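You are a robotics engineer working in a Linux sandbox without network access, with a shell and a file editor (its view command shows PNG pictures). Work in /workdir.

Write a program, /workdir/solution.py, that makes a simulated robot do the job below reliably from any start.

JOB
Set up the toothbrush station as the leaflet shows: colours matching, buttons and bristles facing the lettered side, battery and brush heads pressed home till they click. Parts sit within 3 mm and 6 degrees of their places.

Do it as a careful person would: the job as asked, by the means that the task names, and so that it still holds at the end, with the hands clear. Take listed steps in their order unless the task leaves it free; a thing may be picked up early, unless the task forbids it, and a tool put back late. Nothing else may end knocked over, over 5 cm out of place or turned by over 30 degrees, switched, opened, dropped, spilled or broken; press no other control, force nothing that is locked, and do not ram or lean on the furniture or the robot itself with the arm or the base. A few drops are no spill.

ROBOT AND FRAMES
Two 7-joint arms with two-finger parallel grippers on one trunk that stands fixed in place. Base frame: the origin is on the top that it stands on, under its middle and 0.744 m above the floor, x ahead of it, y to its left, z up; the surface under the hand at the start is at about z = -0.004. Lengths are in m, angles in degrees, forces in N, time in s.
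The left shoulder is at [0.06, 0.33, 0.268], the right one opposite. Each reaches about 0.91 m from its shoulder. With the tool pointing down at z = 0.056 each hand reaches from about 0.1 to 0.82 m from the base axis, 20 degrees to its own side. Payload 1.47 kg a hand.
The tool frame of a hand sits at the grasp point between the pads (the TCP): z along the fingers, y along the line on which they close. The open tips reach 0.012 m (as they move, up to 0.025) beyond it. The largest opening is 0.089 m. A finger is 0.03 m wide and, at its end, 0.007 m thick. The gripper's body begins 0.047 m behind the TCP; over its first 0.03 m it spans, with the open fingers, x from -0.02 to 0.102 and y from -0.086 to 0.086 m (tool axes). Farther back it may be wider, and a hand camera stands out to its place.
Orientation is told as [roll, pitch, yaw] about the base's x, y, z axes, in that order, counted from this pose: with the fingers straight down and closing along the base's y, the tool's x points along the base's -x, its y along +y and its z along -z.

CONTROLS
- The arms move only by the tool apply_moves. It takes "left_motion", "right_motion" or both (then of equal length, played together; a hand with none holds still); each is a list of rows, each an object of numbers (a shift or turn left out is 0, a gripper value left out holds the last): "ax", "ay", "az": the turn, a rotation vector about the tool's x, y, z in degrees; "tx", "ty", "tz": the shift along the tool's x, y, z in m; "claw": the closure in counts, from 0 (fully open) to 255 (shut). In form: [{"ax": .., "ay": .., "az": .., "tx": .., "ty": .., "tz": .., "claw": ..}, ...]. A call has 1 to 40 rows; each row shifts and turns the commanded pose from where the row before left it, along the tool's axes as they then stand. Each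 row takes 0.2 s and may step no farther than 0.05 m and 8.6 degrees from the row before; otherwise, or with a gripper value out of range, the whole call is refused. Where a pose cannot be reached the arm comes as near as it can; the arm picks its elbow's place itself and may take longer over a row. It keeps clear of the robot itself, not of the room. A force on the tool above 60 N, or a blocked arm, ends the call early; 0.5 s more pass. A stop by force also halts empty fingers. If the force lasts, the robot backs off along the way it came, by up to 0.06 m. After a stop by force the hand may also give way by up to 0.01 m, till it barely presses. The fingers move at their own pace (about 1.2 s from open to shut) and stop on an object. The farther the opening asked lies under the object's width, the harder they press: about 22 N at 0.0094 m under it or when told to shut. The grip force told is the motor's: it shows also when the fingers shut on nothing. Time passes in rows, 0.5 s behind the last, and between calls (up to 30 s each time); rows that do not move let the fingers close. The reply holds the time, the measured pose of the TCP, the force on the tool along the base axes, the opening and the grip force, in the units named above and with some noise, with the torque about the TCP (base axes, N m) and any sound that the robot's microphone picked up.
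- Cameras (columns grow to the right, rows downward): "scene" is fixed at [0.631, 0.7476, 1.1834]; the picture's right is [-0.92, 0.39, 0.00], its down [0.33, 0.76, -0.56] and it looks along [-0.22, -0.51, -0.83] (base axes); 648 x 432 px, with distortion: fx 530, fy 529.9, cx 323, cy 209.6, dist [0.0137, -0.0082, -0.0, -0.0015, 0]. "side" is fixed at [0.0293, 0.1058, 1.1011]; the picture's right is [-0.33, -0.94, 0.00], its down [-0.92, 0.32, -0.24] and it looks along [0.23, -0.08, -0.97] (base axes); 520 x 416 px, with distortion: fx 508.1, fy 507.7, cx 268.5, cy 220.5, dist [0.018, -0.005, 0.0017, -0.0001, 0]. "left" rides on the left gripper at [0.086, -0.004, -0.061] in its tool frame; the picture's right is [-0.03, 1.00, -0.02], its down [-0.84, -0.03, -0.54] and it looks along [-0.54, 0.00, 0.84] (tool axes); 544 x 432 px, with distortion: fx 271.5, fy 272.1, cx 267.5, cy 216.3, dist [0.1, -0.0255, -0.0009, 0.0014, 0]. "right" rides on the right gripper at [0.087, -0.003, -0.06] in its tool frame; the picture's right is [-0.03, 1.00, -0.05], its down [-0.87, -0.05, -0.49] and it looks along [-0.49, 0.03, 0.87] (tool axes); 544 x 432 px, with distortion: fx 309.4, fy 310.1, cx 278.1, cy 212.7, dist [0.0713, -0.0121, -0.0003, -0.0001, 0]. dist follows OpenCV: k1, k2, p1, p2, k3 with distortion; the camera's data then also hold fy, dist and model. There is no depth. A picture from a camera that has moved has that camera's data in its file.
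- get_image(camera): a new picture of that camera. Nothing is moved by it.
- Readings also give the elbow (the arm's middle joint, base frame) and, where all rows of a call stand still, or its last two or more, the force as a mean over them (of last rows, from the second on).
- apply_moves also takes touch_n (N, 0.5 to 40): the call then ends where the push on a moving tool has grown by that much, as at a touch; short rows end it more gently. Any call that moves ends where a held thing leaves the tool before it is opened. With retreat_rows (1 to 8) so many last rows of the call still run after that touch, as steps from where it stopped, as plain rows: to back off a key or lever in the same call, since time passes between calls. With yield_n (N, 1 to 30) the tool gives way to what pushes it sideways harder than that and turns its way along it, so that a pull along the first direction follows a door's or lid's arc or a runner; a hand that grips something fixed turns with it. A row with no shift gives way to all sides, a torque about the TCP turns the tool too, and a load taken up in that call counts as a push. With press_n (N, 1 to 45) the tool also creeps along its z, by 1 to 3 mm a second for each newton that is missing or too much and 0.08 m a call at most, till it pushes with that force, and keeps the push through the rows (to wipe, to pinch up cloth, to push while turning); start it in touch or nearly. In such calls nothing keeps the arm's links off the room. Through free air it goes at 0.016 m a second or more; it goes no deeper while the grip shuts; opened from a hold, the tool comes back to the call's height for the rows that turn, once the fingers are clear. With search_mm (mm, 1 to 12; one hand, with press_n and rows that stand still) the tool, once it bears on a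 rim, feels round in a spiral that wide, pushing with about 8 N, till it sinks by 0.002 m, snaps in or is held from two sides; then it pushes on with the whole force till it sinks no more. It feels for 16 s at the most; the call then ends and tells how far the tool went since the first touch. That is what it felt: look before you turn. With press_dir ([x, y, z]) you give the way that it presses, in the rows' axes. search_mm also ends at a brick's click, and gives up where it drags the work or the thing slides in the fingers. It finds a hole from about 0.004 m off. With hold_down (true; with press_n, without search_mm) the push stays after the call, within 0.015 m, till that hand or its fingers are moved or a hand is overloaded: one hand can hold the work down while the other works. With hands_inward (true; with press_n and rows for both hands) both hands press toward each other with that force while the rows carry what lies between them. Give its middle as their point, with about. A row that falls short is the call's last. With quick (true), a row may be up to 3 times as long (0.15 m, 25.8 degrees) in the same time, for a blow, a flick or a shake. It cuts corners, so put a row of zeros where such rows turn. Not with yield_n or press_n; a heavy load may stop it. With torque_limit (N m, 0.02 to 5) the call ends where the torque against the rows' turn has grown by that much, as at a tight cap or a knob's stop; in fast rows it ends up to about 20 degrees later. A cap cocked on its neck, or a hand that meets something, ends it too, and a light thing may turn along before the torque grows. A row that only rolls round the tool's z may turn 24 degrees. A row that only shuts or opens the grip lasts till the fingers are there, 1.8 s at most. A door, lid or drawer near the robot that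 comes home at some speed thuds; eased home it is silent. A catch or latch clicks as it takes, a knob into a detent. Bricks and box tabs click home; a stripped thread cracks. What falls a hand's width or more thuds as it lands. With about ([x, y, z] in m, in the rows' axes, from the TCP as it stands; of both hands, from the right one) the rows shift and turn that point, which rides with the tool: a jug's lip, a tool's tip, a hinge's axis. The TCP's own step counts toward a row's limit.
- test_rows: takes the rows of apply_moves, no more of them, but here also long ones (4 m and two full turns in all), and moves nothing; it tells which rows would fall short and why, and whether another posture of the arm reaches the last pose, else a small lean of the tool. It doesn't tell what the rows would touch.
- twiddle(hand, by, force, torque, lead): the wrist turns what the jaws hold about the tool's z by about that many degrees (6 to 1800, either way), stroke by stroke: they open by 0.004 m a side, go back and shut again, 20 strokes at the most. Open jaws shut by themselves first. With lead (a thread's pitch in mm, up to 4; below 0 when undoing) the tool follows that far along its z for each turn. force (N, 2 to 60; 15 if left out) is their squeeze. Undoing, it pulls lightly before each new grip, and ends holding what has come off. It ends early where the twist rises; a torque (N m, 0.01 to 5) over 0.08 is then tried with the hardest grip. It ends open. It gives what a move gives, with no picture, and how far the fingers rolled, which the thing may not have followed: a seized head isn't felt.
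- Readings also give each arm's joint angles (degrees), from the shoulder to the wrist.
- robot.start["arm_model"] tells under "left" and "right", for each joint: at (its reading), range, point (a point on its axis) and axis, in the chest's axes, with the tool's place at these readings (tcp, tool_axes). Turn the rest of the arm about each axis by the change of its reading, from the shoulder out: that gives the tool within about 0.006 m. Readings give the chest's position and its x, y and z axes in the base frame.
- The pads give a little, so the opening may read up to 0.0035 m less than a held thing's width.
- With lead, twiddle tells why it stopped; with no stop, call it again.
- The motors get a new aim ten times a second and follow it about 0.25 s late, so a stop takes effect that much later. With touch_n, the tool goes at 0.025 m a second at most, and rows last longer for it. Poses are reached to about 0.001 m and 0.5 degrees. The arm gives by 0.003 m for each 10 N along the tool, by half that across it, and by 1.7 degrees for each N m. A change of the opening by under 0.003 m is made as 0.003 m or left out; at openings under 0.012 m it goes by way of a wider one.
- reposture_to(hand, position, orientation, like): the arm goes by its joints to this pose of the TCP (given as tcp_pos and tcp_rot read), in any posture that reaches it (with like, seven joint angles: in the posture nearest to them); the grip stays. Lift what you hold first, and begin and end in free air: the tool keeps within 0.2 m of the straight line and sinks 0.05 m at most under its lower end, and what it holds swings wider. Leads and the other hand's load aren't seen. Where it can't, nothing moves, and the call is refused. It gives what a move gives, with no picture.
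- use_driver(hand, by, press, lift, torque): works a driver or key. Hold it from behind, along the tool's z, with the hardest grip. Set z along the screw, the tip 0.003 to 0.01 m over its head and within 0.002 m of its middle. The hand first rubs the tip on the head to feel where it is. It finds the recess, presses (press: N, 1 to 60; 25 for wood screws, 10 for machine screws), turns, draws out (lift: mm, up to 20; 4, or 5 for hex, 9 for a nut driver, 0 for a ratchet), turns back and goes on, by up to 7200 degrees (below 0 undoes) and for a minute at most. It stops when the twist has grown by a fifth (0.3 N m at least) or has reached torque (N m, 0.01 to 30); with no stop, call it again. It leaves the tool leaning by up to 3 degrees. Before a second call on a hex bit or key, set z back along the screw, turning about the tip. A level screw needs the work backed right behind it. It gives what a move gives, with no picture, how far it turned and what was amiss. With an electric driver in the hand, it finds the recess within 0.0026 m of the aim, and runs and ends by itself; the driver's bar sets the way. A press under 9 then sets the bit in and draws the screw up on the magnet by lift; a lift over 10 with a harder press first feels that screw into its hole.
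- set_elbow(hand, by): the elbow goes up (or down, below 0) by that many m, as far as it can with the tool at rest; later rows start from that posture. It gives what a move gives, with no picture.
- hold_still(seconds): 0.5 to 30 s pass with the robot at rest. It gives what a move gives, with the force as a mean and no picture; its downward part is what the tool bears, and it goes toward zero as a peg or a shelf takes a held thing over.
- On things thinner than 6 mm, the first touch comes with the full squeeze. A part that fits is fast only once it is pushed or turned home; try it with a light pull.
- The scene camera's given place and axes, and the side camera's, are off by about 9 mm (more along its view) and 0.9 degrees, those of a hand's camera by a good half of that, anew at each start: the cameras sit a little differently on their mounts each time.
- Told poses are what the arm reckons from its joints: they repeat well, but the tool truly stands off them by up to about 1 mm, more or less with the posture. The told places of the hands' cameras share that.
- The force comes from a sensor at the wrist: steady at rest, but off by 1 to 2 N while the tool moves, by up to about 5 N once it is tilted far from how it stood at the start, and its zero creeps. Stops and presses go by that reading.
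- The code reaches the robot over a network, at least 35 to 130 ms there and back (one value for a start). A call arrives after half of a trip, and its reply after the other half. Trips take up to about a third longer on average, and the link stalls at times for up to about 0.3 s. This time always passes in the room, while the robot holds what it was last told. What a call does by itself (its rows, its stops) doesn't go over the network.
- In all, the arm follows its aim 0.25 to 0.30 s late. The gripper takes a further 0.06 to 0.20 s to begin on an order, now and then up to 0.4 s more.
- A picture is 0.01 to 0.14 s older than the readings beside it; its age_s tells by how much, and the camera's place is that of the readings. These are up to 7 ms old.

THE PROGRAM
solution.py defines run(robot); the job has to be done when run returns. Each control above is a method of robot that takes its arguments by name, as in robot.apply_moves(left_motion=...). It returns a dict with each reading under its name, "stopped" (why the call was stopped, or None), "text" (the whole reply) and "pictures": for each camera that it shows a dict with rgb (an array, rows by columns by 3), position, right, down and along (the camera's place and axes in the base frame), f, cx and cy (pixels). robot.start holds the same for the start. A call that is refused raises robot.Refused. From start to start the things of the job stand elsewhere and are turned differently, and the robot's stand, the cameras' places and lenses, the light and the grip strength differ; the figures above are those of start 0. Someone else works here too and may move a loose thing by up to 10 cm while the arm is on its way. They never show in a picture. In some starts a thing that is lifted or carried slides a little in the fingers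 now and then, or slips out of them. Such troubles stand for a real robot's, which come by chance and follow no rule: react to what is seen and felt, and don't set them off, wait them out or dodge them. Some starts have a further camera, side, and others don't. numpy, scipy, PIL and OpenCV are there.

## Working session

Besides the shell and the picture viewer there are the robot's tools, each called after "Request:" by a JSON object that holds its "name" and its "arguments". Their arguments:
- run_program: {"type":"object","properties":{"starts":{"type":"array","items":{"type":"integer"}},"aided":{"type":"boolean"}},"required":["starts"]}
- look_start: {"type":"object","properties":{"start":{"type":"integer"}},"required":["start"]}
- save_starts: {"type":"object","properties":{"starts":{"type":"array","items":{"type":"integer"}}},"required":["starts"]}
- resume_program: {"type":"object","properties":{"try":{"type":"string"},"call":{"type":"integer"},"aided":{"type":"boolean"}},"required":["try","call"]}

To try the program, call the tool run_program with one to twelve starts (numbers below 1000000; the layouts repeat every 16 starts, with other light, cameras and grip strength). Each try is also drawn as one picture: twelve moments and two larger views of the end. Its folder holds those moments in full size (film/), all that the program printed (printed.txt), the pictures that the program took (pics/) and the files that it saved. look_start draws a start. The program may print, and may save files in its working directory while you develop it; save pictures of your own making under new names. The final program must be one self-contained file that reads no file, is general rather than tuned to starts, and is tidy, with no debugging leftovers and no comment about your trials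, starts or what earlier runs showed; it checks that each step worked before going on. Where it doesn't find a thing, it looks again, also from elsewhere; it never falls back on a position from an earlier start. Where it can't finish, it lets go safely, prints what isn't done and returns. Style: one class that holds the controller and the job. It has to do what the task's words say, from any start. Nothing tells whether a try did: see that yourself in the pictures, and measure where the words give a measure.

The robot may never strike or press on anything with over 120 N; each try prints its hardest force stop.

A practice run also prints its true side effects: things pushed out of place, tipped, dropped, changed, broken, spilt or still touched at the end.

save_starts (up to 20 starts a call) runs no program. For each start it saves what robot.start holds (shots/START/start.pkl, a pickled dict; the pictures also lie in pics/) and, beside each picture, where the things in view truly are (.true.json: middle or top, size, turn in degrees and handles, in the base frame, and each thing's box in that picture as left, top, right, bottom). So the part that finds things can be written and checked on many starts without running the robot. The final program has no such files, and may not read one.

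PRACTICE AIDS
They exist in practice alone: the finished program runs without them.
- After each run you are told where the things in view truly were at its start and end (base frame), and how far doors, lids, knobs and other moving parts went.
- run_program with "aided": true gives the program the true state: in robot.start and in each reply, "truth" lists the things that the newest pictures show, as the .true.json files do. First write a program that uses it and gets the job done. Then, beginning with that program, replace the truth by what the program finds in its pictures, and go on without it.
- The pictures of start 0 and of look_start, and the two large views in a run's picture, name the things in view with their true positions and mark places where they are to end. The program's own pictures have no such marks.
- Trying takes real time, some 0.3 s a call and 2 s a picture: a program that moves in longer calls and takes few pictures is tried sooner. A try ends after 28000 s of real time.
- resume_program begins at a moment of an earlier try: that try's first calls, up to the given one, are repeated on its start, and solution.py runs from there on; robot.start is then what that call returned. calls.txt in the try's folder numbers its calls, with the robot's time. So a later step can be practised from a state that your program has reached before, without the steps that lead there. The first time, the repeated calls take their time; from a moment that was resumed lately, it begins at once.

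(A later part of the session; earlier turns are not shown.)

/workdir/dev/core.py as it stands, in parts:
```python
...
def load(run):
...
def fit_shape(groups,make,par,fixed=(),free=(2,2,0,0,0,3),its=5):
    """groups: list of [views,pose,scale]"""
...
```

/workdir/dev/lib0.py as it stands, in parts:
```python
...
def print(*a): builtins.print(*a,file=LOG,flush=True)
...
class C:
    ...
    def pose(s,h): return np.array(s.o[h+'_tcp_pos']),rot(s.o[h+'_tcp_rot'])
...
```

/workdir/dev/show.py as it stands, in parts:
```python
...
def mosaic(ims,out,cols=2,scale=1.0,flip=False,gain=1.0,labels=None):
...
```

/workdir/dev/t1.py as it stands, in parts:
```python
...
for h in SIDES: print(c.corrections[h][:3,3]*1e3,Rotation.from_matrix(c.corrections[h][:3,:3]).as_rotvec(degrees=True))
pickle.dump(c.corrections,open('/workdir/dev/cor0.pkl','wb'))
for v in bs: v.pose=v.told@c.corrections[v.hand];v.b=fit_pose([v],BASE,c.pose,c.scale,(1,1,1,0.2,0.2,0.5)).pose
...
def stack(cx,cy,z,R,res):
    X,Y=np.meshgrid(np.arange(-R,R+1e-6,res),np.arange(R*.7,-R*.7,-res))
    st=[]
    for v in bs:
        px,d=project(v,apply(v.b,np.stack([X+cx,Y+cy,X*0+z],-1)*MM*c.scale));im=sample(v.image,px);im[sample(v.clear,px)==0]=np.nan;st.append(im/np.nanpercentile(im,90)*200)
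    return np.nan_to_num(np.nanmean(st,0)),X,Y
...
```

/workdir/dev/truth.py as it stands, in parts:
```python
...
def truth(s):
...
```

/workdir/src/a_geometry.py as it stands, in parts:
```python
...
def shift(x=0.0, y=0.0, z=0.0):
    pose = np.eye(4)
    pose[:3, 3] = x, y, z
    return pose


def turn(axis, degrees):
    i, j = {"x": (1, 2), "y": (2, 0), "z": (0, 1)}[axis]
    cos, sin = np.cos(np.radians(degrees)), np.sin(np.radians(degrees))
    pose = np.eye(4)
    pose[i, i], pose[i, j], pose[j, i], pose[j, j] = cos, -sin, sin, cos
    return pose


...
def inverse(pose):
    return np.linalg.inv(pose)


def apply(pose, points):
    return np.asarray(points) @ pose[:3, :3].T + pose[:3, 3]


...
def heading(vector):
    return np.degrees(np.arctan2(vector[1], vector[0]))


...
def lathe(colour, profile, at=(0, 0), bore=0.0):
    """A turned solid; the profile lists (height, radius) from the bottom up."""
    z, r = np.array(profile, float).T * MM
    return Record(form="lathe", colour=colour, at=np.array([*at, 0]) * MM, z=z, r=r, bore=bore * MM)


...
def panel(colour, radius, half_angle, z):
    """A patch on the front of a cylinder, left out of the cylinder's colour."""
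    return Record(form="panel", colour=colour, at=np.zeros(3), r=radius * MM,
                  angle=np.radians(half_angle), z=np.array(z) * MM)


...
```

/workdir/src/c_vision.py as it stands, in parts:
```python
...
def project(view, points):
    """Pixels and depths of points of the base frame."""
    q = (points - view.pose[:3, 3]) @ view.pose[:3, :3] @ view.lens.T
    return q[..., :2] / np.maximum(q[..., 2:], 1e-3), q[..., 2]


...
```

```bash
cd /workdir && cat src/c_vision.py dev/core.py dev/show.py dev/truth.py
```

```text
# ---------------------------------------------------------------- pictures

def camera_pose(picture):
    pose = shift(*picture["position"])
    axes = np.array([picture["right"], picture["down"], picture["along"]], float).T
    pose[:3, :3] = Rotation.from_matrix(axes).as_matrix()
    return pose


def make_view(picture, hand):
    """A picture freed of lens distortion and colour cast, with its camera."""
    rgb = np.asarray(picture["rgb"], np.float32)
    lens = np.array([[picture["f"], 0, picture["cx"]],
                     [0, picture.get("fy", picture["f"]), picture["cy"]], [0, 0, 1]], float)
    maps = cv2.initUndistortRectifyMap(lens, np.array(picture.get("dist", np.zeros(5)), float),
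                                       None, lens, rgb.shape[1::-1], cv2.CV_32FC1)
    image = cv2.GaussianBlur(cv2.remap(rgb, *maps, cv2.INTER_CUBIC), (0, 0), 0.6).clip(0, 255)
    frame = cv2.remap(np.ones(rgb.shape[:2], np.uint8), *maps, cv2.INTER_NEAREST)
    frame = cv2.erode(frame, np.ones((7, 7), np.uint8), borderValue=0)
    pixels = cv2.blur(rgb, (5, 5))[::5, ::5].reshape(-1, 3) + 1
    greys = pixels[(pixels.min(1) > 0.6 * pixels.max(1)) & (pixels.max(1) > 40)]
    if len(greys) > 100:
        image /= np.median(greys / greys.mean(1, keepdims=True), axis=0)
    told = camera_pose(picture)
    return Record(hand=hand, image=image, lens=lens, told=told, pose=told, frame=frame,
                  clear=frame, maps={})


def project(view, points):
    """Pixels and depths of points of the base frame."""
    q = (points - view.pose[:3, 3]) @ view.pose[:3, :3] @ view.lens.T
    return q[..., :2] / np.maximum(q[..., 2:], 1e-3), q[..., 2]


def sample(image, pixels):
    pixels = np.atleast_3d(pixels.T).T.astype(np.float32)
    return cv2.remap(image, pixels[..., 0], pixels[..., 1], cv2.INTER_LINEAR)


def blank(view, mask, points, margin):
    """Clears in a mask what the hull of some points covers."""
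    pixels, depths = project(view, points)
    pixels = pixels[depths > 0.01]
    if len(pixels) > 2:
        hull = cv2.convexHull(np.round(pixels).astype(np.int32))
        cv2.fillConvexPoly(mask, hull, 0)
        cv2.polylines(mask, [hull], True, 0, 2 * margin + 1)


def ramp(values, low, high):
    return np.clip((values - low) / (high - low), 0, 1)


def colour_map(view, colour):
    """How much each pixel is of a colour; for "light" and "dark" only differences count."""
    if colour not in view.maps:
        if colour in HUES:
            hue, saturation, value = cv2.split(cv2.cvtColor(view.image, cv2.COLOR_RGB2HSV))
            middle, width, vivid = HUES[colour]
            amount = (ramp(np.abs(wrap(hue - middle)), width + 8, width)
                      * ramp(saturation * value / (value + 8), 0.5 * vivid, vivid))
        elif colour == "light":
            amount = 4 * np.log(view.image[..., 1:].mean(2) + 10)
        else:
            amount = -4 * np.log(view.image.max(2) + 10)
        view.maps[colour] = amount.astype(np.float32)
    return view.maps[colour]


# ---------------------------------------------------------------- fitting outlines

def border_profiles(view, solids, pose, scale, reach):
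    """Looks for colour borders across a thing's expected outline, up to reach (m) to each side."""
    eye = apply(inverse(pose), view.pose[:3, 3]) / scale
    pixel = np.linalg.norm(eye) / view.lens[0, 0]
    points, normals, colours, on_panel = outline(solids, eye, max(1.2 * MM, 2.5 * pixel))
    points, normals = apply(pose, points * scale), normals @ pose[:3, :3].T
    rays = unit(points - view.pose[:3, 3])
    upright = unit(np.cross(rays, pose[:3, 2]))
    normals[on_panel] = (upright * np.sign(np.sum(upright * normals, 1, keepdims=True)))[on_panel]
    pixels, depths = project(view, points)
    seen = (depths > 0.02) & (sample(view.clear, pixels)[0] > 0) if len(points) else depths > 0
    if seen.sum() < 6:
        return None
    share = seen.mean()
    points, normals, colours, pixels, depths = (
        a[seen] for a in (points, normals, colours, pixels, depths))
    across = normals @ view.pose[:3, :2]
    gain = view.lens[0, 0] / depths / np.linalg.norm(across, axis=1)
    half = int(np.clip(2 * reach * np.median(gain), 6, 60)) + 4
    lines = pixels[:, None] + unit(across)[:, None] * (np.arange(-half, half + 1) / 2)[:, None]
    rgb = sample(view.image, lines)
    step = np.linalg.norm(rgb[:, :-6] - rgb[:, 6:], axis=2)
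    contrast = step / (0.3 * (rgb[:, 3:-3].mean(2) + 10))
    for colour in set(colours) - {"any"}:
        amount = sample(colour_map(view, colour), lines[colours == colour])
        contrast[colours == colour] = 1.3 * (amount[:, :-6] - amount[:, 6:])
    contrast = (contrast.clip(0, 1) * sample(view.clear, lines)[:, 3:-3])[:, 1:-1]
    slope = np.linalg.norm(rgb[:, 4:-2] - rgb[:, 2:-4], axis=2) + 1e-6
    before, here, after = slope[:, :-2], slope[:, 1:-1], slope[:, 2:]
    peak = (here >= before) & (here > after)
    strength = peak * contrast * (here / ndimage.maximum_filter1d(here, 7, axis=1)) ** 2
    fine = peak * (before - after) / np.minimum(before - 2 * here + after, -1e-6) / 2
    offsets = (np.arange(4 - half, half - 3) + fine) / 2
    return Record(view=view, points=points, pull=normals * gain[:, None], contrast=contrast,
                  strength=strength, offsets=offsets, share=share, on_panel=on_panel[seen])


def motion_rows(profile, pivot):
    """How each outline point moves across its border (pixels) with a shift and a turn."""
    return np.hstack([profile.pull, np.cross(profile.points - pivot, profile.pull)])


def nearest_borders(profile, expected, window):
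    weights = profile.strength * np.exp(-0.5 * ((profile.offsets - expected[:, None]) / window) ** 2)
    best = np.arange(len(weights)), weights.argmax(1)
    return profile.offsets[best], weights[best]


def best_guess(profiles, rows, spread):
    """The best of many trial steps, judged by the contrast along the outline."""
    random = np.random.default_rng(0)
    best = np.zeros(len(spread))
    for width in (1.0, 0.3):
        trials = best + width * spread * random.normal(size=(400, len(spread)))
        trials[0] = best
        score = 0.0
        for profile, row in zip(profiles, rows):
            table = np.pad(profile.contrast, ((0, 0), (1, 1)))
            index = np.rint(2 * row @ trials.T).astype(int) + table.shape[1] // 2
            score = score + np.take_along_axis(table, index.clip(0, table.shape[1] - 1), 1).sum(0)
        doubt = np.sum((trials / np.maximum(spread, 1e-9)) ** 2, 1)
        best = trials[np.argmax(score * (1 - 0.004 * doubt))]
    return best


def settle(profiles, rows, spread, step, drift, windows):
    """Least squares onto the nearest borders; drift is how far the fit has left its prior."""
    stiffness = 3.0 / np.maximum(spread, 1e-9) ** 2
    matrix = np.vstack(rows)
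    for window in windows:
        found = [nearest_borders(p, row @ step, window) for p, row in zip(profiles, rows)]
        offsets, weights = (np.concatenate(column) for column in zip(*found))
        weighted = matrix.T * weights / window ** 2
        step = np.linalg.solve(weighted @ matrix + np.diag(stiffness),
                               weighted @ offsets - stiffness * drift)
    return step


def fit_pose(views, solids, pose, scale, spread, pivot=(0, 0, 0), rounds=3):
    """Fits a thing's pose to views. Spread is the doubt along and about the base axes, in mm and
    degrees. The result's quality is the part of the outline that lies on a border."""
    spread = np.r_[np.array(spread[:3]) * MM, np.radians(spread[3:])]
    drift = np.zeros(6)
    for index in range(rounds):
        reach = 2.5 * (spread[:3].max() + 0.02 * spread[3:].max()) if index == 0 else 2 * MM
        profiles = [p for p in (border_profiles(v, solids, pose, scale, reach) for v in views) if p]
        if not profiles:
            return Record(pose=pose, quality=0.0, share=0.0, panel=0.0)
        centre = apply(pose, pivot)
        rows = [motion_rows(p, centre) for p in profiles]
        step = best_guess(profiles, rows, spread) if index == 0 else np.zeros(6)
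        step = settle(profiles, rows, spread, step, drift, (2.0, 1.4, 1.0, 0.8, 0.8))
        drift += step
        pose = shift(*centre) @ twist(step) @ shift(*-centre) @ pose
    weights = np.concatenate([nearest_borders(p, r @ step, 1.0)[1] for p, r in zip(profiles, rows)])
    on_panel = np.concatenate([p.on_panel for p in profiles])
    return Record(pose=pose, quality=weights.mean(), share=sum(p.share for p in profiles),
                  panel=weights[on_panel].sum())


def calibrate(views, pose, scale, corrections):
    """Fits the station base's pose and size together with the errors of both camera mounts."""
    mount = [4 * MM] * 3 + [np.radians(0.6)] * 3
    spread = np.array([0.01, 0.01, 0.01, 0, 0, 0.05, 0.04] + mount + mount)
    drift = np.zeros(len(spread))
    corrections = dict(corrections)
    for reach, windows in ((12, (6, 5, 4, 3)), (6, (3, 2, 1.5)), (3, (1.5, 1, 0.8)), (2, (0.8, 0.8))):
        for view in views:
            view.pose = view.told @ corrections[view.hand]
        profiles = [p for p in (border_profiles(v, BASE, pose, scale, reach * MM) for v in views) if p]
        rows = []
        for profile in profiles:
            camera = profile.view.pose
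            own = -motion_rows(profile, camera[:3, 3]) @ np.kron(np.eye(2), camera[:3, :3])
            growth = np.sum(profile.pull * (profile.points - pose[:3, 3]), 1, keepdims=True)
            rows.append(np.hstack([motion_rows(profile, pose[:3, 3]), growth]
                                  + [own * (profile.view.hand == hand) for hand in SIDES]))
        step = settle(profiles, rows, spread, np.zeros(len(spread)), drift, windows)
        drift += step
        pose = placed(twist(step) @ pose, pose[:3, 3] + step[:3])
        scale *= 1 + step[6]
        for hand, own in zip(SIDES, (step[7:13], step[13:])):
            corrections[hand] = corrections[hand] @ twist(own)
    weights = np.concatenate([nearest_borders(p, r @ step, 1.0)[1] for p, r in zip(profiles, rows)])
    return Record(pose=pose, scale=scale, corrections=corrections, quality=weights.mean())


import sys,glob,pickle,time
sys.path.insert(0,'/workdir/dev')
for _f in sorted(glob.glob('/workdir/src/[a-y]_*.py')): exec(compile(open(_f).read(),_f,'exec'))
from show import mosaic
from truth import truth
np.set_printoptions(precision=4,suppress=True,linewidth=200)
def load(run):
    vs=[]
    for p in pickle.load(open(f'/workdir/runs/{run}/shots.pkl','rb')):
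        v=make_view(p,p['cam']);v.tag=p['tag'];v.o=o=p['o'];h=v.hand;v.truth=p['truth']
        v.tools={}
        for k in SIDES:
            T=shift(*o[k+'_tcp_pos']);T[:3,:3]=Rotation.from_euler('xyz',o[k+'_tcp_rot'],degrees=True).as_matrix()@np.diag([-1,1,-1]);v.tools[k]=T
        v.tool=v.tools[h];v.width=o[h+'_gripper_width'];vs.append(v)
    return vs
def overlay(v,items,zoom=3,box=None,gain=1.4,pad=12):
    allp=[]
    for solids,pose,scale in items:
        eye=apply(inverse(pose),v.pose[:3,3])/scale
        p=outline(solids,eye,max(0.8*MM,np.linalg.norm(eye)/v.lens[0,0]*2.0))[0]
        px,d=project(v,apply(pose,p*scale));allp.append(px[d>0.01])
    px=np.vstack(allp);H,W=v.image.shape[:2]
    if box is None: box=[int(np.clip(px[:,0].min()-pad,0,W-20)),int(np.clip(px[:,1].min()-pad,0,H-20)),int(np.clip(px[:,0].max()+pad,20,W)),int(np.clip(px[:,1].max()+pad,20,H))]
    if box=='full': box=[0,0,W,H]
    im=v.image[box[1]:box[3],box[0]:box[2]]
    if zoom<0: zoom=-zoom/max(im.shape[:2])
    im=cv2.resize(np.clip(im*gain,0,255).astype(np.uint8),None,fx=zoom,fy=zoom,interpolation=cv2.INTER_CUBIC)
    for x,y in np.clip((px-box[:2]+0.5)*zoom-0.5,-1e4,1e4): cv2.circle(im,(int(round(x)),int(round(y))),1 if zoom>2 else 0,(0,255,255),-1)
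    return im
from scipy.spatial import cKDTree
def shape_rows(prof,make,par,pose,scale,keys):
    v=prof.view;eye=apply(inverse(pose),v.pose[:3,3])/scale;sp=max(1.2*MM,2.5*np.linalg.norm(eye)/v.lens[0,0])
    cols=[]
    for k in keys:
        q=dict(par);q[k]+=1e-3
        P=np.concatenate([p+s.at for s in make(Record(**q)) for p,n in CONTOURS[s.form](s,eye-s.at,sp)])
        P=apply(pose,P*scale);d,i=cKDTree(P).query(prof.points)
        cols.append(np.where(d<1e-5,np.sum((P[i]-prof.points)*prof.pull,1)/1e-3,0))
    return np.array(cols).T
def fit_shape(groups,make,par,fixed=(),free=(2,2,0,0,0,3),its=5):
    """groups: list of [views,pose,scale]"""
    keys=[k for k in par if k not in fixed];par=dict(par)
    for it in range(its):
        profs=[];rows=[]
        for gi,(views,pose,scale) in enumerate(groups):
            for v in views:
                p=border_profiles(v,make(Record(**par)),pose,scale,3*MM)
                if p is None: continue
                profs.append(p);rows.append(np.hstack([shape_rows(p,make,par,pose,scale,keys)]+[motion_rows(p,pose[:3,3])*(g==gi) for g in range(len(groups))]))
        sp=np.r_[[1.0]*len(keys),np.tile(np.r_[np.array(free[:3])*MM,np.radians(free[3:])],len(groups))]
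        st=settle(profs,rows,sp,sp*0,sp*0,(3,2,1.5) if it<2 else (1.5,1,1))
        for k,d in zip(keys,st): par[k]+=d
        for gi,g in enumerate(groups):
            s=st[len(keys)+6*gi:][:6];g[1]=placed(twist(s)@g[1],g[1][:3,3]+s[:3])
    w=np.concatenate([nearest_borders(p,r@st,1.0)[1] for p,r in zip(profs,rows)])
    print({k:round(float(x),2) for k,x in par.items()},'q',round(w.mean(),3))
    return par
import sys,pickle,numpy as np,cv2
from PIL import Image
def mosaic(ims,out,cols=2,scale=1.0,flip=False,gain=1.0,labels=None):
    r=[]
    for i,im in enumerate(ims):
        if flip: im=im[::-1,::-1]
        im=np.clip(im.astype(np.float32)*gain,0,255).astype(np.uint8)
        im=cv2.resize(im,None,fx=scale,fy=scale,interpolation=cv2.INTER_CUBIC if scale>1 else cv2.INTER_AREA)
        im=np.ascontiguousarray(im)
        cv2.putText(im,str(labels[i] if labels else i),(4,16),0,0.55,(255,255,0),1)
        r.append(im)
    H=max(i.shape[0] for i in r);W=max(i.shape[1] for i in r)
    r=[np.pad(i,((0,H-i.shape[0]),(0,W-i.shape[1]),(0,0))) for i in r]
    while len(r)%cols: r.append(r[0]*0)
    Image.fromarray(np.vstack([np.hstack(r[i:i+cols]) for i in range(0,len(r),cols)])).save(out)
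import json,numpy as np,os
def truth(s):
    th={}
    for ss in [s%16, s%16+16]:
      for c in ['scene','side','left','right']:
        p=f'/workdir/shots/{ss}/pics/000_{c}.true.json'
        if not os.path.exists(p): continue
        for x in json.load(open(p))['things']:
            th[(x['name'],tuple(x['centre']))]=x
    return [th[k] for k in sorted(th)]
if __name__=='__main__':
    import collections
    d=collections.defaultdict(list)
    for s in range(16):
        for x in truth(s): d[x['name']].append((s,x))
    for n in d:
        print(n)
        for s,x in d[n]:
            if n in('station base','battery pack','leaflet','floss box','sand timer','rinse cup') : print('  ',s,x['centre'],x['size'],x['yaw'],x['tilt'],x['foot_top_z'])
        c=np.array([x['centre'] for s,x in d[n]]);print(len(c),c.min(0),c.max(0),set(x['tilt'] for s,x in d[n]), [x['yaw'] for s,x in d[n]])
```

```bash
cd /workdir && cat dev/lib0.py; cat dev/t2.py; cat solution.py | tail -90
```

```text
import numpy as np, pickle, time
from scipy.spatial.transform import Rotation as Ro
LOG=open('log.txt','w')
import builtins
def print(*a): builtins.print(*a,file=LOG,flush=True)
R0=np.diag([-1.,1,-1])
np.set_printoptions(precision=4,suppress=True,linewidth=200)
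def rot(rpy): return Ro.from_euler('xyz',rpy,degrees=True).as_matrix()@R0
def rpy(R): return Ro.from_matrix(R@R0).as_euler('xyz',degrees=True)
class C:
    def __init__(s,r):
        s.r=r; s.o=r.start; s.shots=[]
        s.cmd={h:s.pose(h) for h in ('left','right')}
    def pose(s,h): return np.array(s.o[h+'_tcp_pos']),rot(s.o[h+'_tcp_rot'])
    def sync(s,h): s.cmd[h]=s.pose(h)
    def log(s,h,tag=''):
        o=s.o;print(tag,h,'cmd',s.cmd[h][0],'is',o[h+'_tcp_pos'],o[h+'_tcp_rot'],'F',o[h+'_wrist_force'],'w',o[h+'_gripper_width'],o[h+'_finger_force'],'q',o[h+'_joint angles'],o['stopped'],o['time'],[ (k,o[k]) for k in o if not k.startswith(('left_','right_','chest','left j','right j')) and k not in('stopped','text','time','truth','pictures','arm_model')])
    def go(s,h,p,R,claw=None,still=0,step=0.04,**k):
        p0,Ra=s.cmd[h]; p=np.array(p,float)
        rv=Ro.from_matrix(Ra.T@R).as_rotvec()
        n=int(max(np.linalg.norm(p-p0)/step,np.degrees(np.linalg.norm(rv))/8,0))+1
        rows=[];Rc=Ra
        for i in range(n):
            t=Rc.T@(p-p0)/n;a=np.degrees(rv/n)
            rows.append(dict(tx=t[0],ty=t[1],tz=t[2],ax=a[0],ay=a[1],az=a[2]))
            if claw is not None: rows[-1]['claw']=claw
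            Rc=Rc@Ro.from_rotvec(rv/n).as_matrix()
        rows+=[{'tx':0}]*still
        s.o=s.r.apply_moves(**{h+'_motion':rows},**k); s.cmd[h]=(p,R)
        s.log(h)
    def rows(s,h,rows,**k):
        s.o=s.r.apply_moves(**{h+'_motion':rows},**k); s.log(h,'rows')
    def posture(s,h,p,r,like):
        s.o=s.r.reposture_to(hand=h,position=list(p),orientation=list(r),like=list(like)); s.cmd[h]=(np.array(p,float),rot(r)); s.log(h,'posture')
    def shot(s,c,tag=''):
        o=s.r.get_image(camera=c); p=dict(o['pictures'][c]); p['cam']=c;p['tag']=tag;p['truth']=o.get('truth')
        p['o']={k:v for k,v in s.o.items() if k not in('pictures','truth')}
        s.shots.append(p); return o
    def save(s): pickle.dump(s.shots,open('shots.pkl','wb'))
SIDE={'left':1,'right':-1}
def wrap(a): return (a+180)%360-180
def az(h,p): return np.degrees(np.arctan2(p[1]-0.33*SIDE[h],p[0]-0.06))
def wrist(h,p,R): return np.array(p)-0.25*R[:,2]
class D(C):
    def __init__(s,r):
        super().__init__(r); s.mount={}; s.yp={}
        for h in SIDE:
            p,R=s.pose(h);c=r.start['pictures'][h]
            s.mount[h]=(R.T@(c['position']-p),R.T@c['along']); s.yp[h]=(0,0)
        s.T={}
        for t in r.start['truth']: s.T.setdefault(t['name'],[]).append(t)
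    def viewpose(s,h,target,dist,yaw,tilt):
        m,a=s.mount[h]; R=rot([0,np.degrees(np.arctan2(-a[0],a[2]))-tilt,yaw])
        return np.array(target)-R@(m+dist*a),np.degrees(np.arctan2(-a[0],a[2]))-tilt
    def jump(s,h,p,yaw,pitch=0):
        a=az(h,wrist(h,p,rot([0,pitch,yaw])))
        s.posture(h,p,[0,pitch,wrap(yaw)],[-SIDE[h]*a,-30,0,120,0,80,SIDE[h]*wrap(yaw-a-180)]); s.yp[h]=(wrap(yaw-a-180)+a+180,pitch)
    def to(s,h,p,yaw,pitch=0,**k):
        p=np.array(p,float);a=az(h,wrist(h,p,rot([0,pitch,yaw]))); yaw=wrap(yaw-a-180)+a+180
        y0,t0=s.yp[h];p0,Rc=s.cmd[h]
        n=int(max(np.linalg.norm(p-p0)/0.045,np.hypot(yaw-y0,pitch-t0)/8))+1
        rows=[]
        for i in range(1,n+1):
            Rn=rot([0,t0+(pitch-t0)*i/n,y0+(yaw-y0)*i/n]);t=Rc.T@(p-p0)/n;a=Ro.from_matrix(Rc.T@Rn).as_rotvec(degrees=True);Rc=Rn
            rows.append(dict(tx=t[0],ty=t[1],tz=t[2],ax=a[0],ay=a[1],az=a[2]))
        rows.append(dict(tx=0))
        for i in range(0,len(rows),40): s.o=s.r.apply_moves(**{h+'_motion':rows[i:i+40]},**k)
        s.cmd[h]=(p,Rc);s.yp[h]=(yaw,pitch);s.log(h)
    def view(s,h,target,dist,yaw,tilt,tag):
        p,pitch=s.viewpose(h,target,dist,yaw,tilt); s.to(h,p,yaw,pitch); s.shot(h,tag)
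    def park(s,h): s.jump(h,[0.3,0.48*SIDE[h],0.38],-90*SIDE[h])
from core import *
import core
def darkmask(v): v.clear=v.frame*(1-cv2.dilate(cv2.morphologyEx((v.image.max(2)<45).astype(np.uint8),cv2.MORPH_OPEN,np.ones((25,25))),np.ones((11,11))))
def crease(solid,eye,spacing):
    for sgn,(a,b) in ((-1,solid.inner),(1,(solid.inner[0]+solid.w,solid.inner[1]+solid.w))):
        if solid.round:
            an=2*np.pi*fractions(2*np.pi*a,spacing);P=around(an,a,0);N=around(an,sgn,0)
        else:
            u=2*fractions(2*a,spacing)-1;w=2*fractions(2*b,spacing)-1
            P=np.vstack([np.c_[u*a,u*0+s*b,u*0] for s in(-1,1)]+[np.c_[w*0+s*a,w*b,w*0] for s in(-1,1)])
            N=sgn*np.vstack([np.c_[u*0,u*0+s,u*0] for s in(-1,1)]+[np.c_[w*0+s,w*0,w*0] for s in(-1,1)])
        d=unit(eye-P);f=np.sum(N*d,1,keepdims=True);k=f[:,0]>0.25
        yield P[k],unit(N*d[:,2:]-UP*f)[k]
CONTOURS['crease']=crease
d0=core.distance
core.distance=lambda s,p: np.ones(p.shape[:-1]) if s.form=='crease' else d0(s,p)
def cr(x,y,z,a,b,w,r): return Record(form='crease',colour='light',at=np.array([x,y,z])*MM,inner=(a*MM,b*MM),w=w*MM,round=r)
def make(p): return [cr(p.cx,p.cy,p.ch,p.cb,p.cb,p.cw,1),cr(p.tx,p.ty,p.th,p.tb,p.tb,p.tw,1),cr(p.bx,p.by,p.bh,p.ba,p.bb,p.bw,0),cr(p.fx,p.fy,p.fh,p.fa,p.fb,p.fw,0)]
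for run in ['006_start0','005_start3','005_start6','005_start8','005_start12','005_start13']:
    s=int(run.split('start')[1]);t=[x for x in truth(s) if x['name']=='station base'][0]
    bs=[v for v in load(run) if v.tag in('base','survey')]
    for v in bs: darkmask(v)
    c=calibrate(bs,shift(*t['centre'][:2],t['foot_top_z'][0])@turn('z',t['yaw']),0.96,{h:np.eye(4) for h in SIDES})
    c=calibrate(bs,c.pose,c.scale,c.corrections)
    print(run,c.pose[:3,3],t['centre'][:2],t['foot_top_z'][0],round(c.scale*300,1),t['size'][0],round(c.quality,2),[(c.corrections[h][:3,3]*1e3).round(1) for h in SIDES])
    G=[]
    for v in bs:
        v.pose=v.told@c.corrections[v.hand]
        if v.tag=='base': G.append([[v],fit_pose([v],BASE,c.pose,c.scale,(1,1,1,0,0,0.5)).pose,c.scale])
    fit_shape(G,make,dict(cx=90,cy=-22,ch=28,cb=25,cw=3,tx=115,ty=42.5,th=34,tb=12.5,tw=3,bx=-80,by=44.5,bh=34,ba=36,bb=12,bw=3,fx=45,fy=44.5,fh=34,fa=21,fb=9,fw=3),free=(0,0,0,0,0,0),its=4)
        s.o=s.r.apply_moves(**{h+'_motion':rows},**k); s.cmd[h]=(p,R)
        s.log(h)
    def rows(s,h,rows,**k):
        s.o=s.r.apply_moves(**{h+'_motion':rows},**k); s.log(h,'rows')
    def posture(s,h,p,r,like):
        s.o=s.r.reposture_to(hand=h,position=list(p),orientation=list(r),like=list(like)); s.cmd[h]=(np.array(p,float),rot(r)); s.log(h,'posture')
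    def shot(s,c,tag=''):
        o=s.r.get_image(camera=c); p=dict(o['pictures'][c]); p['cam']=c;p['tag']=tag;p['truth']=o.get('truth')
        p['o']={k:v for k,v in s.o.items() if k not in('pictures','truth')}
        s.shots.append(p); return o
    def save(s): pickle.dump(s.shots,open('shots.pkl','wb'))
SIDE={'left':1,'right':-1}
def wrap(a): return (a+180)%360-180
def az(h,p): return np.degrees(np.arctan2(p[1]-0.33*SIDE[h],p[0]-0.06))
def wrist(h,p,R): return np.array(p)-0.25*R[:,2]
class D(C):
    def __init__(s,r):
        super().__init__(r); s.mount={}; s.yp={}
        for h in SIDE:
            p,R=s.pose(h);c=r.start['pictures'][h]
            s.mount[h]=(R.T@(c['position']-p),R.T@c['along']); s.yp[h]=(0,0)
        s.T={}
        for t in r.start['truth']: s.T.setdefault(t['name'],[]).append(t)
    def viewpose(s,h,target,dist,yaw,tilt):
        m,a=s.mount[h]; R=rot([0,np.degrees(np.arctan2(-a[0],a[2]))-tilt,yaw])
        return np.array(target)-R@(m+dist*a),np.degrees(np.arctan2(-a[0],a[2]))-tilt
    def jump(s,h,p,yaw,pitch=0):
        a=az(h,wrist(h,p,rot([0,pitch,yaw])))
        s.posture(h,p,[0,pitch,wrap(yaw)],[-SIDE[h]*a,-30,0,120,0,80,SIDE[h]*wrap(yaw-a-180)]); s.yp[h]=(wrap(yaw-a-180)+a+180,pitch)
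    def to(s,h,p,yaw,pitch=0,**k):
        p=np.array(p,float);a=az(h,wrist(h,p,rot([0,pitch,yaw]))); yaw=wrap(yaw-a-180)+a+180
        y0,t0=s.yp[h];p0,Rc=s.cmd[h]
        n=int(max(np.linalg.norm(p-p0)/0.045,np.hypot(yaw-y0,pitch-t0)/8))+1
        rows=[]
        for i in range(1,n+1):
            Rn=rot([0,t0+(pitch-t0)*i/n,y0+(yaw-y0)*i/n]);t=Rc.T@(p-p0)/n;a=Ro.from_matrix(Rc.T@Rn).as_rotvec(degrees=True);Rc=Rn
            rows.append(dict(tx=t[0],ty=t[1],tz=t[2],ax=a[0],ay=a[1],az=a[2]))
        rows.append(dict(tx=0))
        for i in range(0,len(rows),40): s.o=s.r.apply_moves(**{h+'_motion':rows[i:i+40]},**k)
        s.cmd[h]=(p,Rc);s.yp[h]=(yaw,pitch);s.log(h)
    def view(s,h,target,dist,yaw,tilt,tag):
        p,pitch=s.viewpose(h,target,dist,yaw,tilt); s.to(h,p,yaw,pitch); s.shot(h,tag)
    def park(s,h): s.jump(h,[0.3,0.48*SIDE[h],0.38],-90*SIDE[h])
def run(robot):
    c=D(robot)
    try: body(c,robot)
    finally: c.save()
def body(c,robot):
    for h in SIDE: c.park(h)
    T=c.T
    b=np.array(T['station base'][0]['centre']); u=np.array([np.cos(np.radians(156)),np.sin(np.radians(156)),0])
    def up(h,z=0.25): p=c.cmd[h][0].copy();p[2]=z;c.to(h,p,*c.yp[h])
    def ring(h,p,d,views,tag):
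        q,pitch=c.viewpose(h,p,d,*views[0]);q[2]=0.3;c.jump(h,q,views[0][0],pitch)
        for yaw,tilt in views: c.view(h,p,d,yaw,tilt,tag)
        up(h,0.3)
    def pick(h,p,yaw,tag,op=100):
        c.jump(h,[p[0],p[1],0.3],yaw); c.rows(h,[dict(claw=op)])
        c.to(h,p,yaw); c.shot(h,tag+'_pre'); c.rows(h,[dict(claw=255)]); c.shot(h,tag+'_grip'); up(h,0.3);c.o=robot.hold_still(seconds=1);c.log(h,'weight '+tag); c.shot(h,tag+'_held')
    def display(h,tag,off):
        o='left' if h=='right' else 'right'; s=SIDE[h]
        c.to(h,[0.33,0.06*s,0.40],-90*s)
        c.view(o,[0.33,0.06*s,0.40-off],0.17,90*s,90,tag+'_back')
        c.to(h,[0.33,0.06*s,0.40],180); c.shot(o,tag+'_side')
        c.to(h,[0.33,(0.06+off*1.5)*s,0.40-off],-90*s,-75); c.shot(o,tag+'_bottom')
        c.to(h,[0.33,0.2*s,0.40],-90*s); c.park(o)
    def put(h,p,yaw):
        c.to(h,[p[0],p[1],0.3],yaw);c.to(h,np.array(p)+[0,0,0.001],yaw);c.rows(h,[dict(claw=100)]);up(h,0.3);c.rows(h,[dict(claw=0)])
    for h,s in SIDE.items():
        ring(h,b,0.26,[(-70*s,30),(-130*s,0),(-190*s,35),(-250*s,5),(-300*s,35)],'base')
        if h=='left':
            ring(h,b-0.06*u,0.15,[(-60,20),(-170,30),(-270,50)],'base')
            ring(h,b+0.08*u,0.15,[(-110,20),(-180,50),(-270,30)],'base')
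        c.park(h)
    h='left'
    p=np.array(T['pink toothbrush handle'][0]['centre'])
    ring(h,p+[0,0,0.03],0.2,[(-20,55),(-90,50),(-150,30)],'handle')
    p2=np.array(T['pink brush collar'][0]['centre'])
    ring(h,p2,0.15,[(-200,20),(-260,45),(-320,30)],'collar')
    ring(h,T['sand timer'][0]['centre'],0.17,[(-70,55),(-120,30)],'timer')
    pick(h,[p[0],p[1],0.125],-20,'handle');display(h,'handle',0.06);put(h,[p[0],p[1],0.125],-20)
    pick(h,[p2[0],p2[1],0.0228],-270,'collar',140);display(h,'collar',0.02);put(h,[p2[0],p2[1],0.0228],-270)
    c.park(h);h='right'
    ring(h,T['floss box'][0]['centre'],0.2,[(-20,50),(-60,30)],'floss')
    ring(h,T['rinse cup'][0]['centre'],0.2,[(160,50),(200,25)],'cup')
    p=np.array(T['brush head'][0]['centre']); p=np.array([0.357,-0.095,0.044])
    ring(h,p+[0,0,0.01],0.15,[(0,60),(-60,50),(-120,30),(-180,50)],'head')
    pick(h,[p[0],p[1],0.075],-19,'head',160);display(h,'head',0.035);put(h,[p[0],p[1],0.075],-19)
    p=np.array(T['battery pack'][0]['centre'])
    pick(h,[p[0],p[1],0.024],148,'battery',110);display(h,'battery',0.02)
```

View /workdir/start0/pics/000_scene.png

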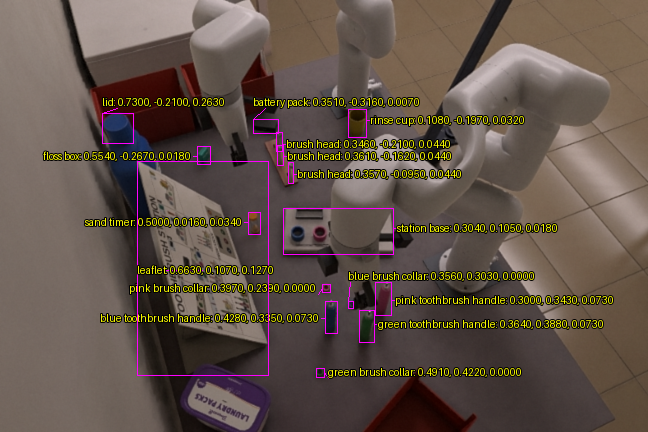

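```bash
cd /workdir/dev && cat > t3.py <<'E'
from core import *
vs=load('006_start0')
idx=[16,17,19,22,24,26,27,28,32,33,36,38,40,41,46,47,48,52]
mosaic([vs[i].image for i in idx],'/workdir/viz/a.png',cols=5,scale=0.7,flip=True,gain=1.3,labels=[f'{i} {vs[i].tag}' for i in idx])
for t in truth(0): print(t['name'],t['centre'],t['size'],t['yaw'],t['foot_top_z'])
E
python t3.py
```

```text
battery pack [0.351, -0.316, 0.007] [0.066, 0.021, 0.032] 148.0 [-0.004, 0.017]
blue brush collar [0.356, 0.303, 0.0] [0.018, 0.018, 0.008] -144.0 [-0.004, 0.004]
blue toothbrush handle [0.428, 0.335, 0.073] [0.025, 0.025, 0.153] -89.0 [-0.004, 0.149]
brush head [0.346, -0.21, 0.044] [0.013, 0.017, 0.076] -86.0 [0.006, 0.082]
brush head [0.357, -0.095, 0.044] [0.013, 0.017, 0.076] -109.0 [0.006, 0.082]
brush head [0.361, -0.162, 0.044] [0.013, 0.017, 0.076] -73.0 [0.006, 0.082]
floss box [0.554, -0.267, 0.018] [0.038, 0.015, 0.043] 42.0 [-0.004, 0.04]
green brush collar [0.491, 0.422, 0.0] [0.018, 0.018, 0.008] 120.0 [-0.004, 0.004]
green toothbrush handle [0.364, 0.388, 0.073] [0.025, 0.025, 0.153] -118.0 [-0.004, 0.149]
laundry detergent [0.73, -0.21, 0.138] [0.165, 0.092, 0.283] -102.0 [-0.004, 0.279]
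leaflet [0.663, 0.107, 0.127] [0.413, 0.189, 0.261] -92.0 [-0.004, 0.257]
lid [0.73, -0.21, 0.263] [0.058, 0.058, 0.04] -102.0 [0.243, 0.283]
pink brush collar [0.397, 0.239, 0.0] [0.018, 0.018, 0.008] -41.0 [-0.004, 0.004]
pink toothbrush handle [0.3, 0.343, 0.073] [0.025, 0.025, 0.153] -93.0 [-0.004, 0.149]
rinse cup [0.108, -0.197, 0.032] [0.053, 0.051, 0.071] -134.0 [-0.004, 0.067]
sand timer [0.5, 0.016, 0.034] [0.022, 0.022, 0.075] -173.0 [-0.004, 0.072]
station base [0.304, 0.105, 0.018] [0.282, 0.131, 0.043] 156.0 [-0.004, 0.04]
```

View /workdir/viz/a.png

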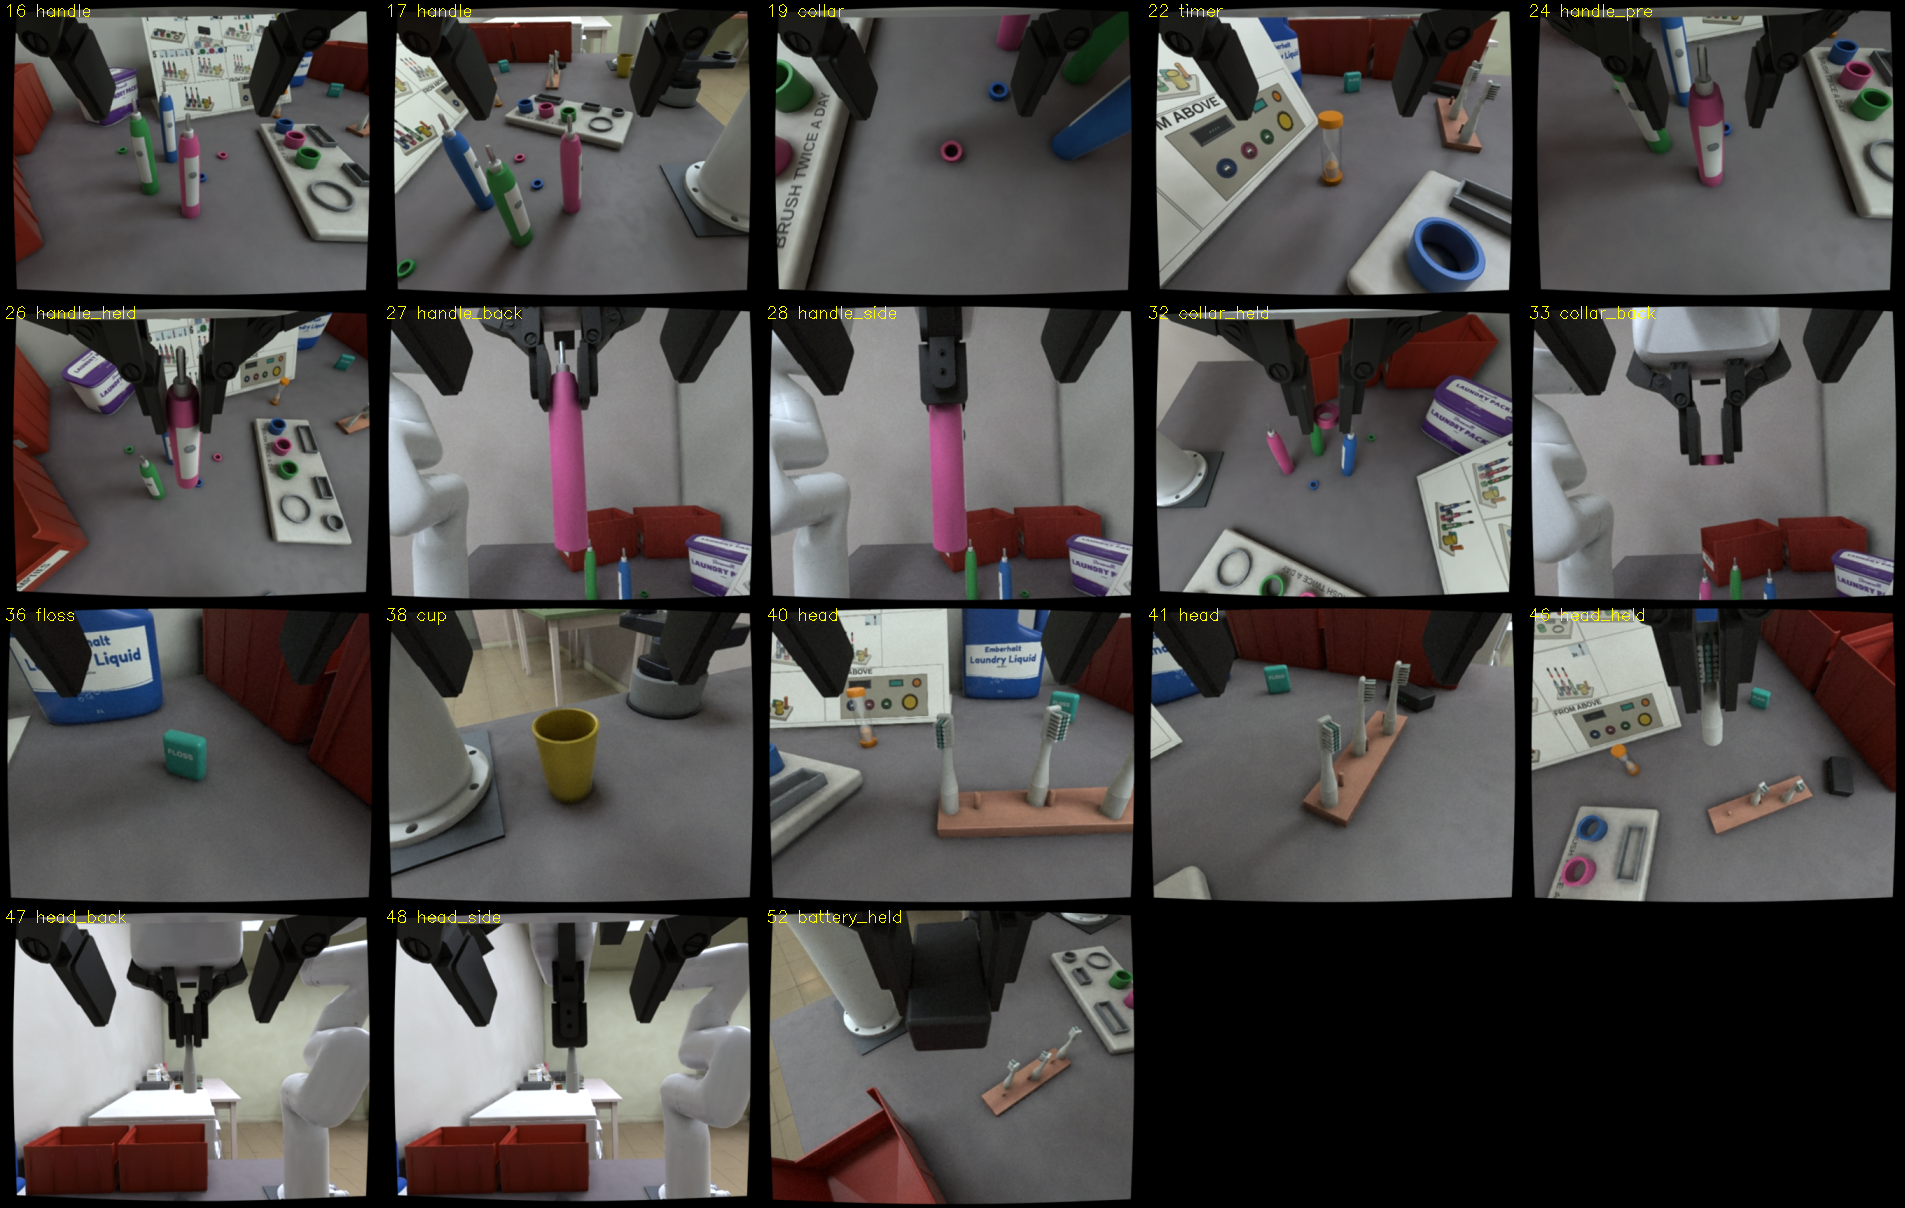

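```bash
cd /workdir/dev && cat > t4.py <<'E'
from core import *
vs=load('006_start0');cor=pickle.load(open('cor0.pkl','rb'))
def darkmask(v): v.clear=v.frame*(1-cv2.dilate(cv2.morphologyEx((v.image.max(2)<45).astype(np.uint8),cv2.MORPH_OPEN,np.ones((25,25))),np.ones((11,11))))
for v in vs: v.pose=v.told@cor[v.hand]
S=0.94;Z=-0.0037
def ortho(v,pose,x,z,res=10,gain=1.5):
    # rectify on plane through the axis facing the camera; nominal mm
    eye=apply(inverse(pose),v.pose[:3,3]);a=heading(eye)+90
    P=pose@turn('z',a)
    X,Zz=np.meshgrid(np.arange(x[0],x[1],1/res),np.arange(z[1],z[0],-1/res))
    px,_=project(v,apply(P,np.stack([X,0*X,Zz],-1)*MM*S))
    im=cv2.remap(v.image,px[...,0].astype(np.float32),px[...,1].astype(np.float32),cv2.INTER_CUBIC)
    im=np.clip(im*gain,0,255).astype(np.uint8)
    for k in range(int(np.ceil(z[0]/5))*5,int(z[1]),5):
        y=int((z[1]-k)*res);cv2.line(im,(0,y),(14,y),(0,255,255),1);cv2.putText(im,str(k),(16,y+4),0,0.35,(0,255,255),1)
    for k in range(int(np.ceil(x[0]/5))*5,int(x[1]),5):
        c=int((k-x[0])*res);cv2.line(im,(c,im.shape[0]-12),(c,im.shape[0]),(0,255,255),1);cv2.line(im,(c,0),(c,10),(0,255,255),1)
    return im
def held(i,ig,pose,h): return vs[i].tools[h]@inverse(vs[ig].tools[h])@pose
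if __name__=='__main__':
    P=shift(0.3,0.343,Z)@turn('z',-93)
    def make(p): return [lathe('pink',[(0,p.r),(p.z1,p.r),(p.z2,p.r2)]),panel('pink',p.r+0.3,p.a,(p.p0,p.p1))]
    G=[[[vs[i] for i in (16,17,18,24)],P,S]]
    par=fit_shape(G,make,dict(r=13,z1=120,z2=140,r2=9,a=40,p0=40,p1=100),fixed=('p0','p1'),free=(2,2,0,0,0,3));P=G[0][1];print(P[:3,3],heading(P[:3,0]))
    G2=[[[vs[i]],held(i,25,P,'left'),S] for i in (27,28)]
    fit_shape(G2,make,par,fixed=('p0','p1','a'),free=(1,1,0,2,2,0))
    ims=[ortho(vs[i],P,(-20,20),(-5,170),6) for i in (16,17,24)]+[ortho(g[0][0],g[1],(-20,20),(-5,170),6,1.1) for g in G2]
    ims+=[ortho(G2[0][0][0],G2[0][1],(-8,8),(120,170),15,1.1),ortho(vs[24],P,(-8,8),(120,170),15)]
    mosaic(ims,'/workdir/viz/a.png',cols=7)
E
python t4.py
```

```text
{'r': 13.17, 'z1': 118.19, 'z2': 139.84, 'r2': 8.17, 'a': 42.47, 'p0': 40.0, 'p1': 100.0} q 0.671
[ 0.2999  0.3433 -0.0037] -92.95692213310589
{'r': 13.49, 'z1': 117.13, 'z2': 139.86, 'r2': 8.97, 'a': 42.47, 'p0': 40.0, 'p1': 100.0} q 0.738
```

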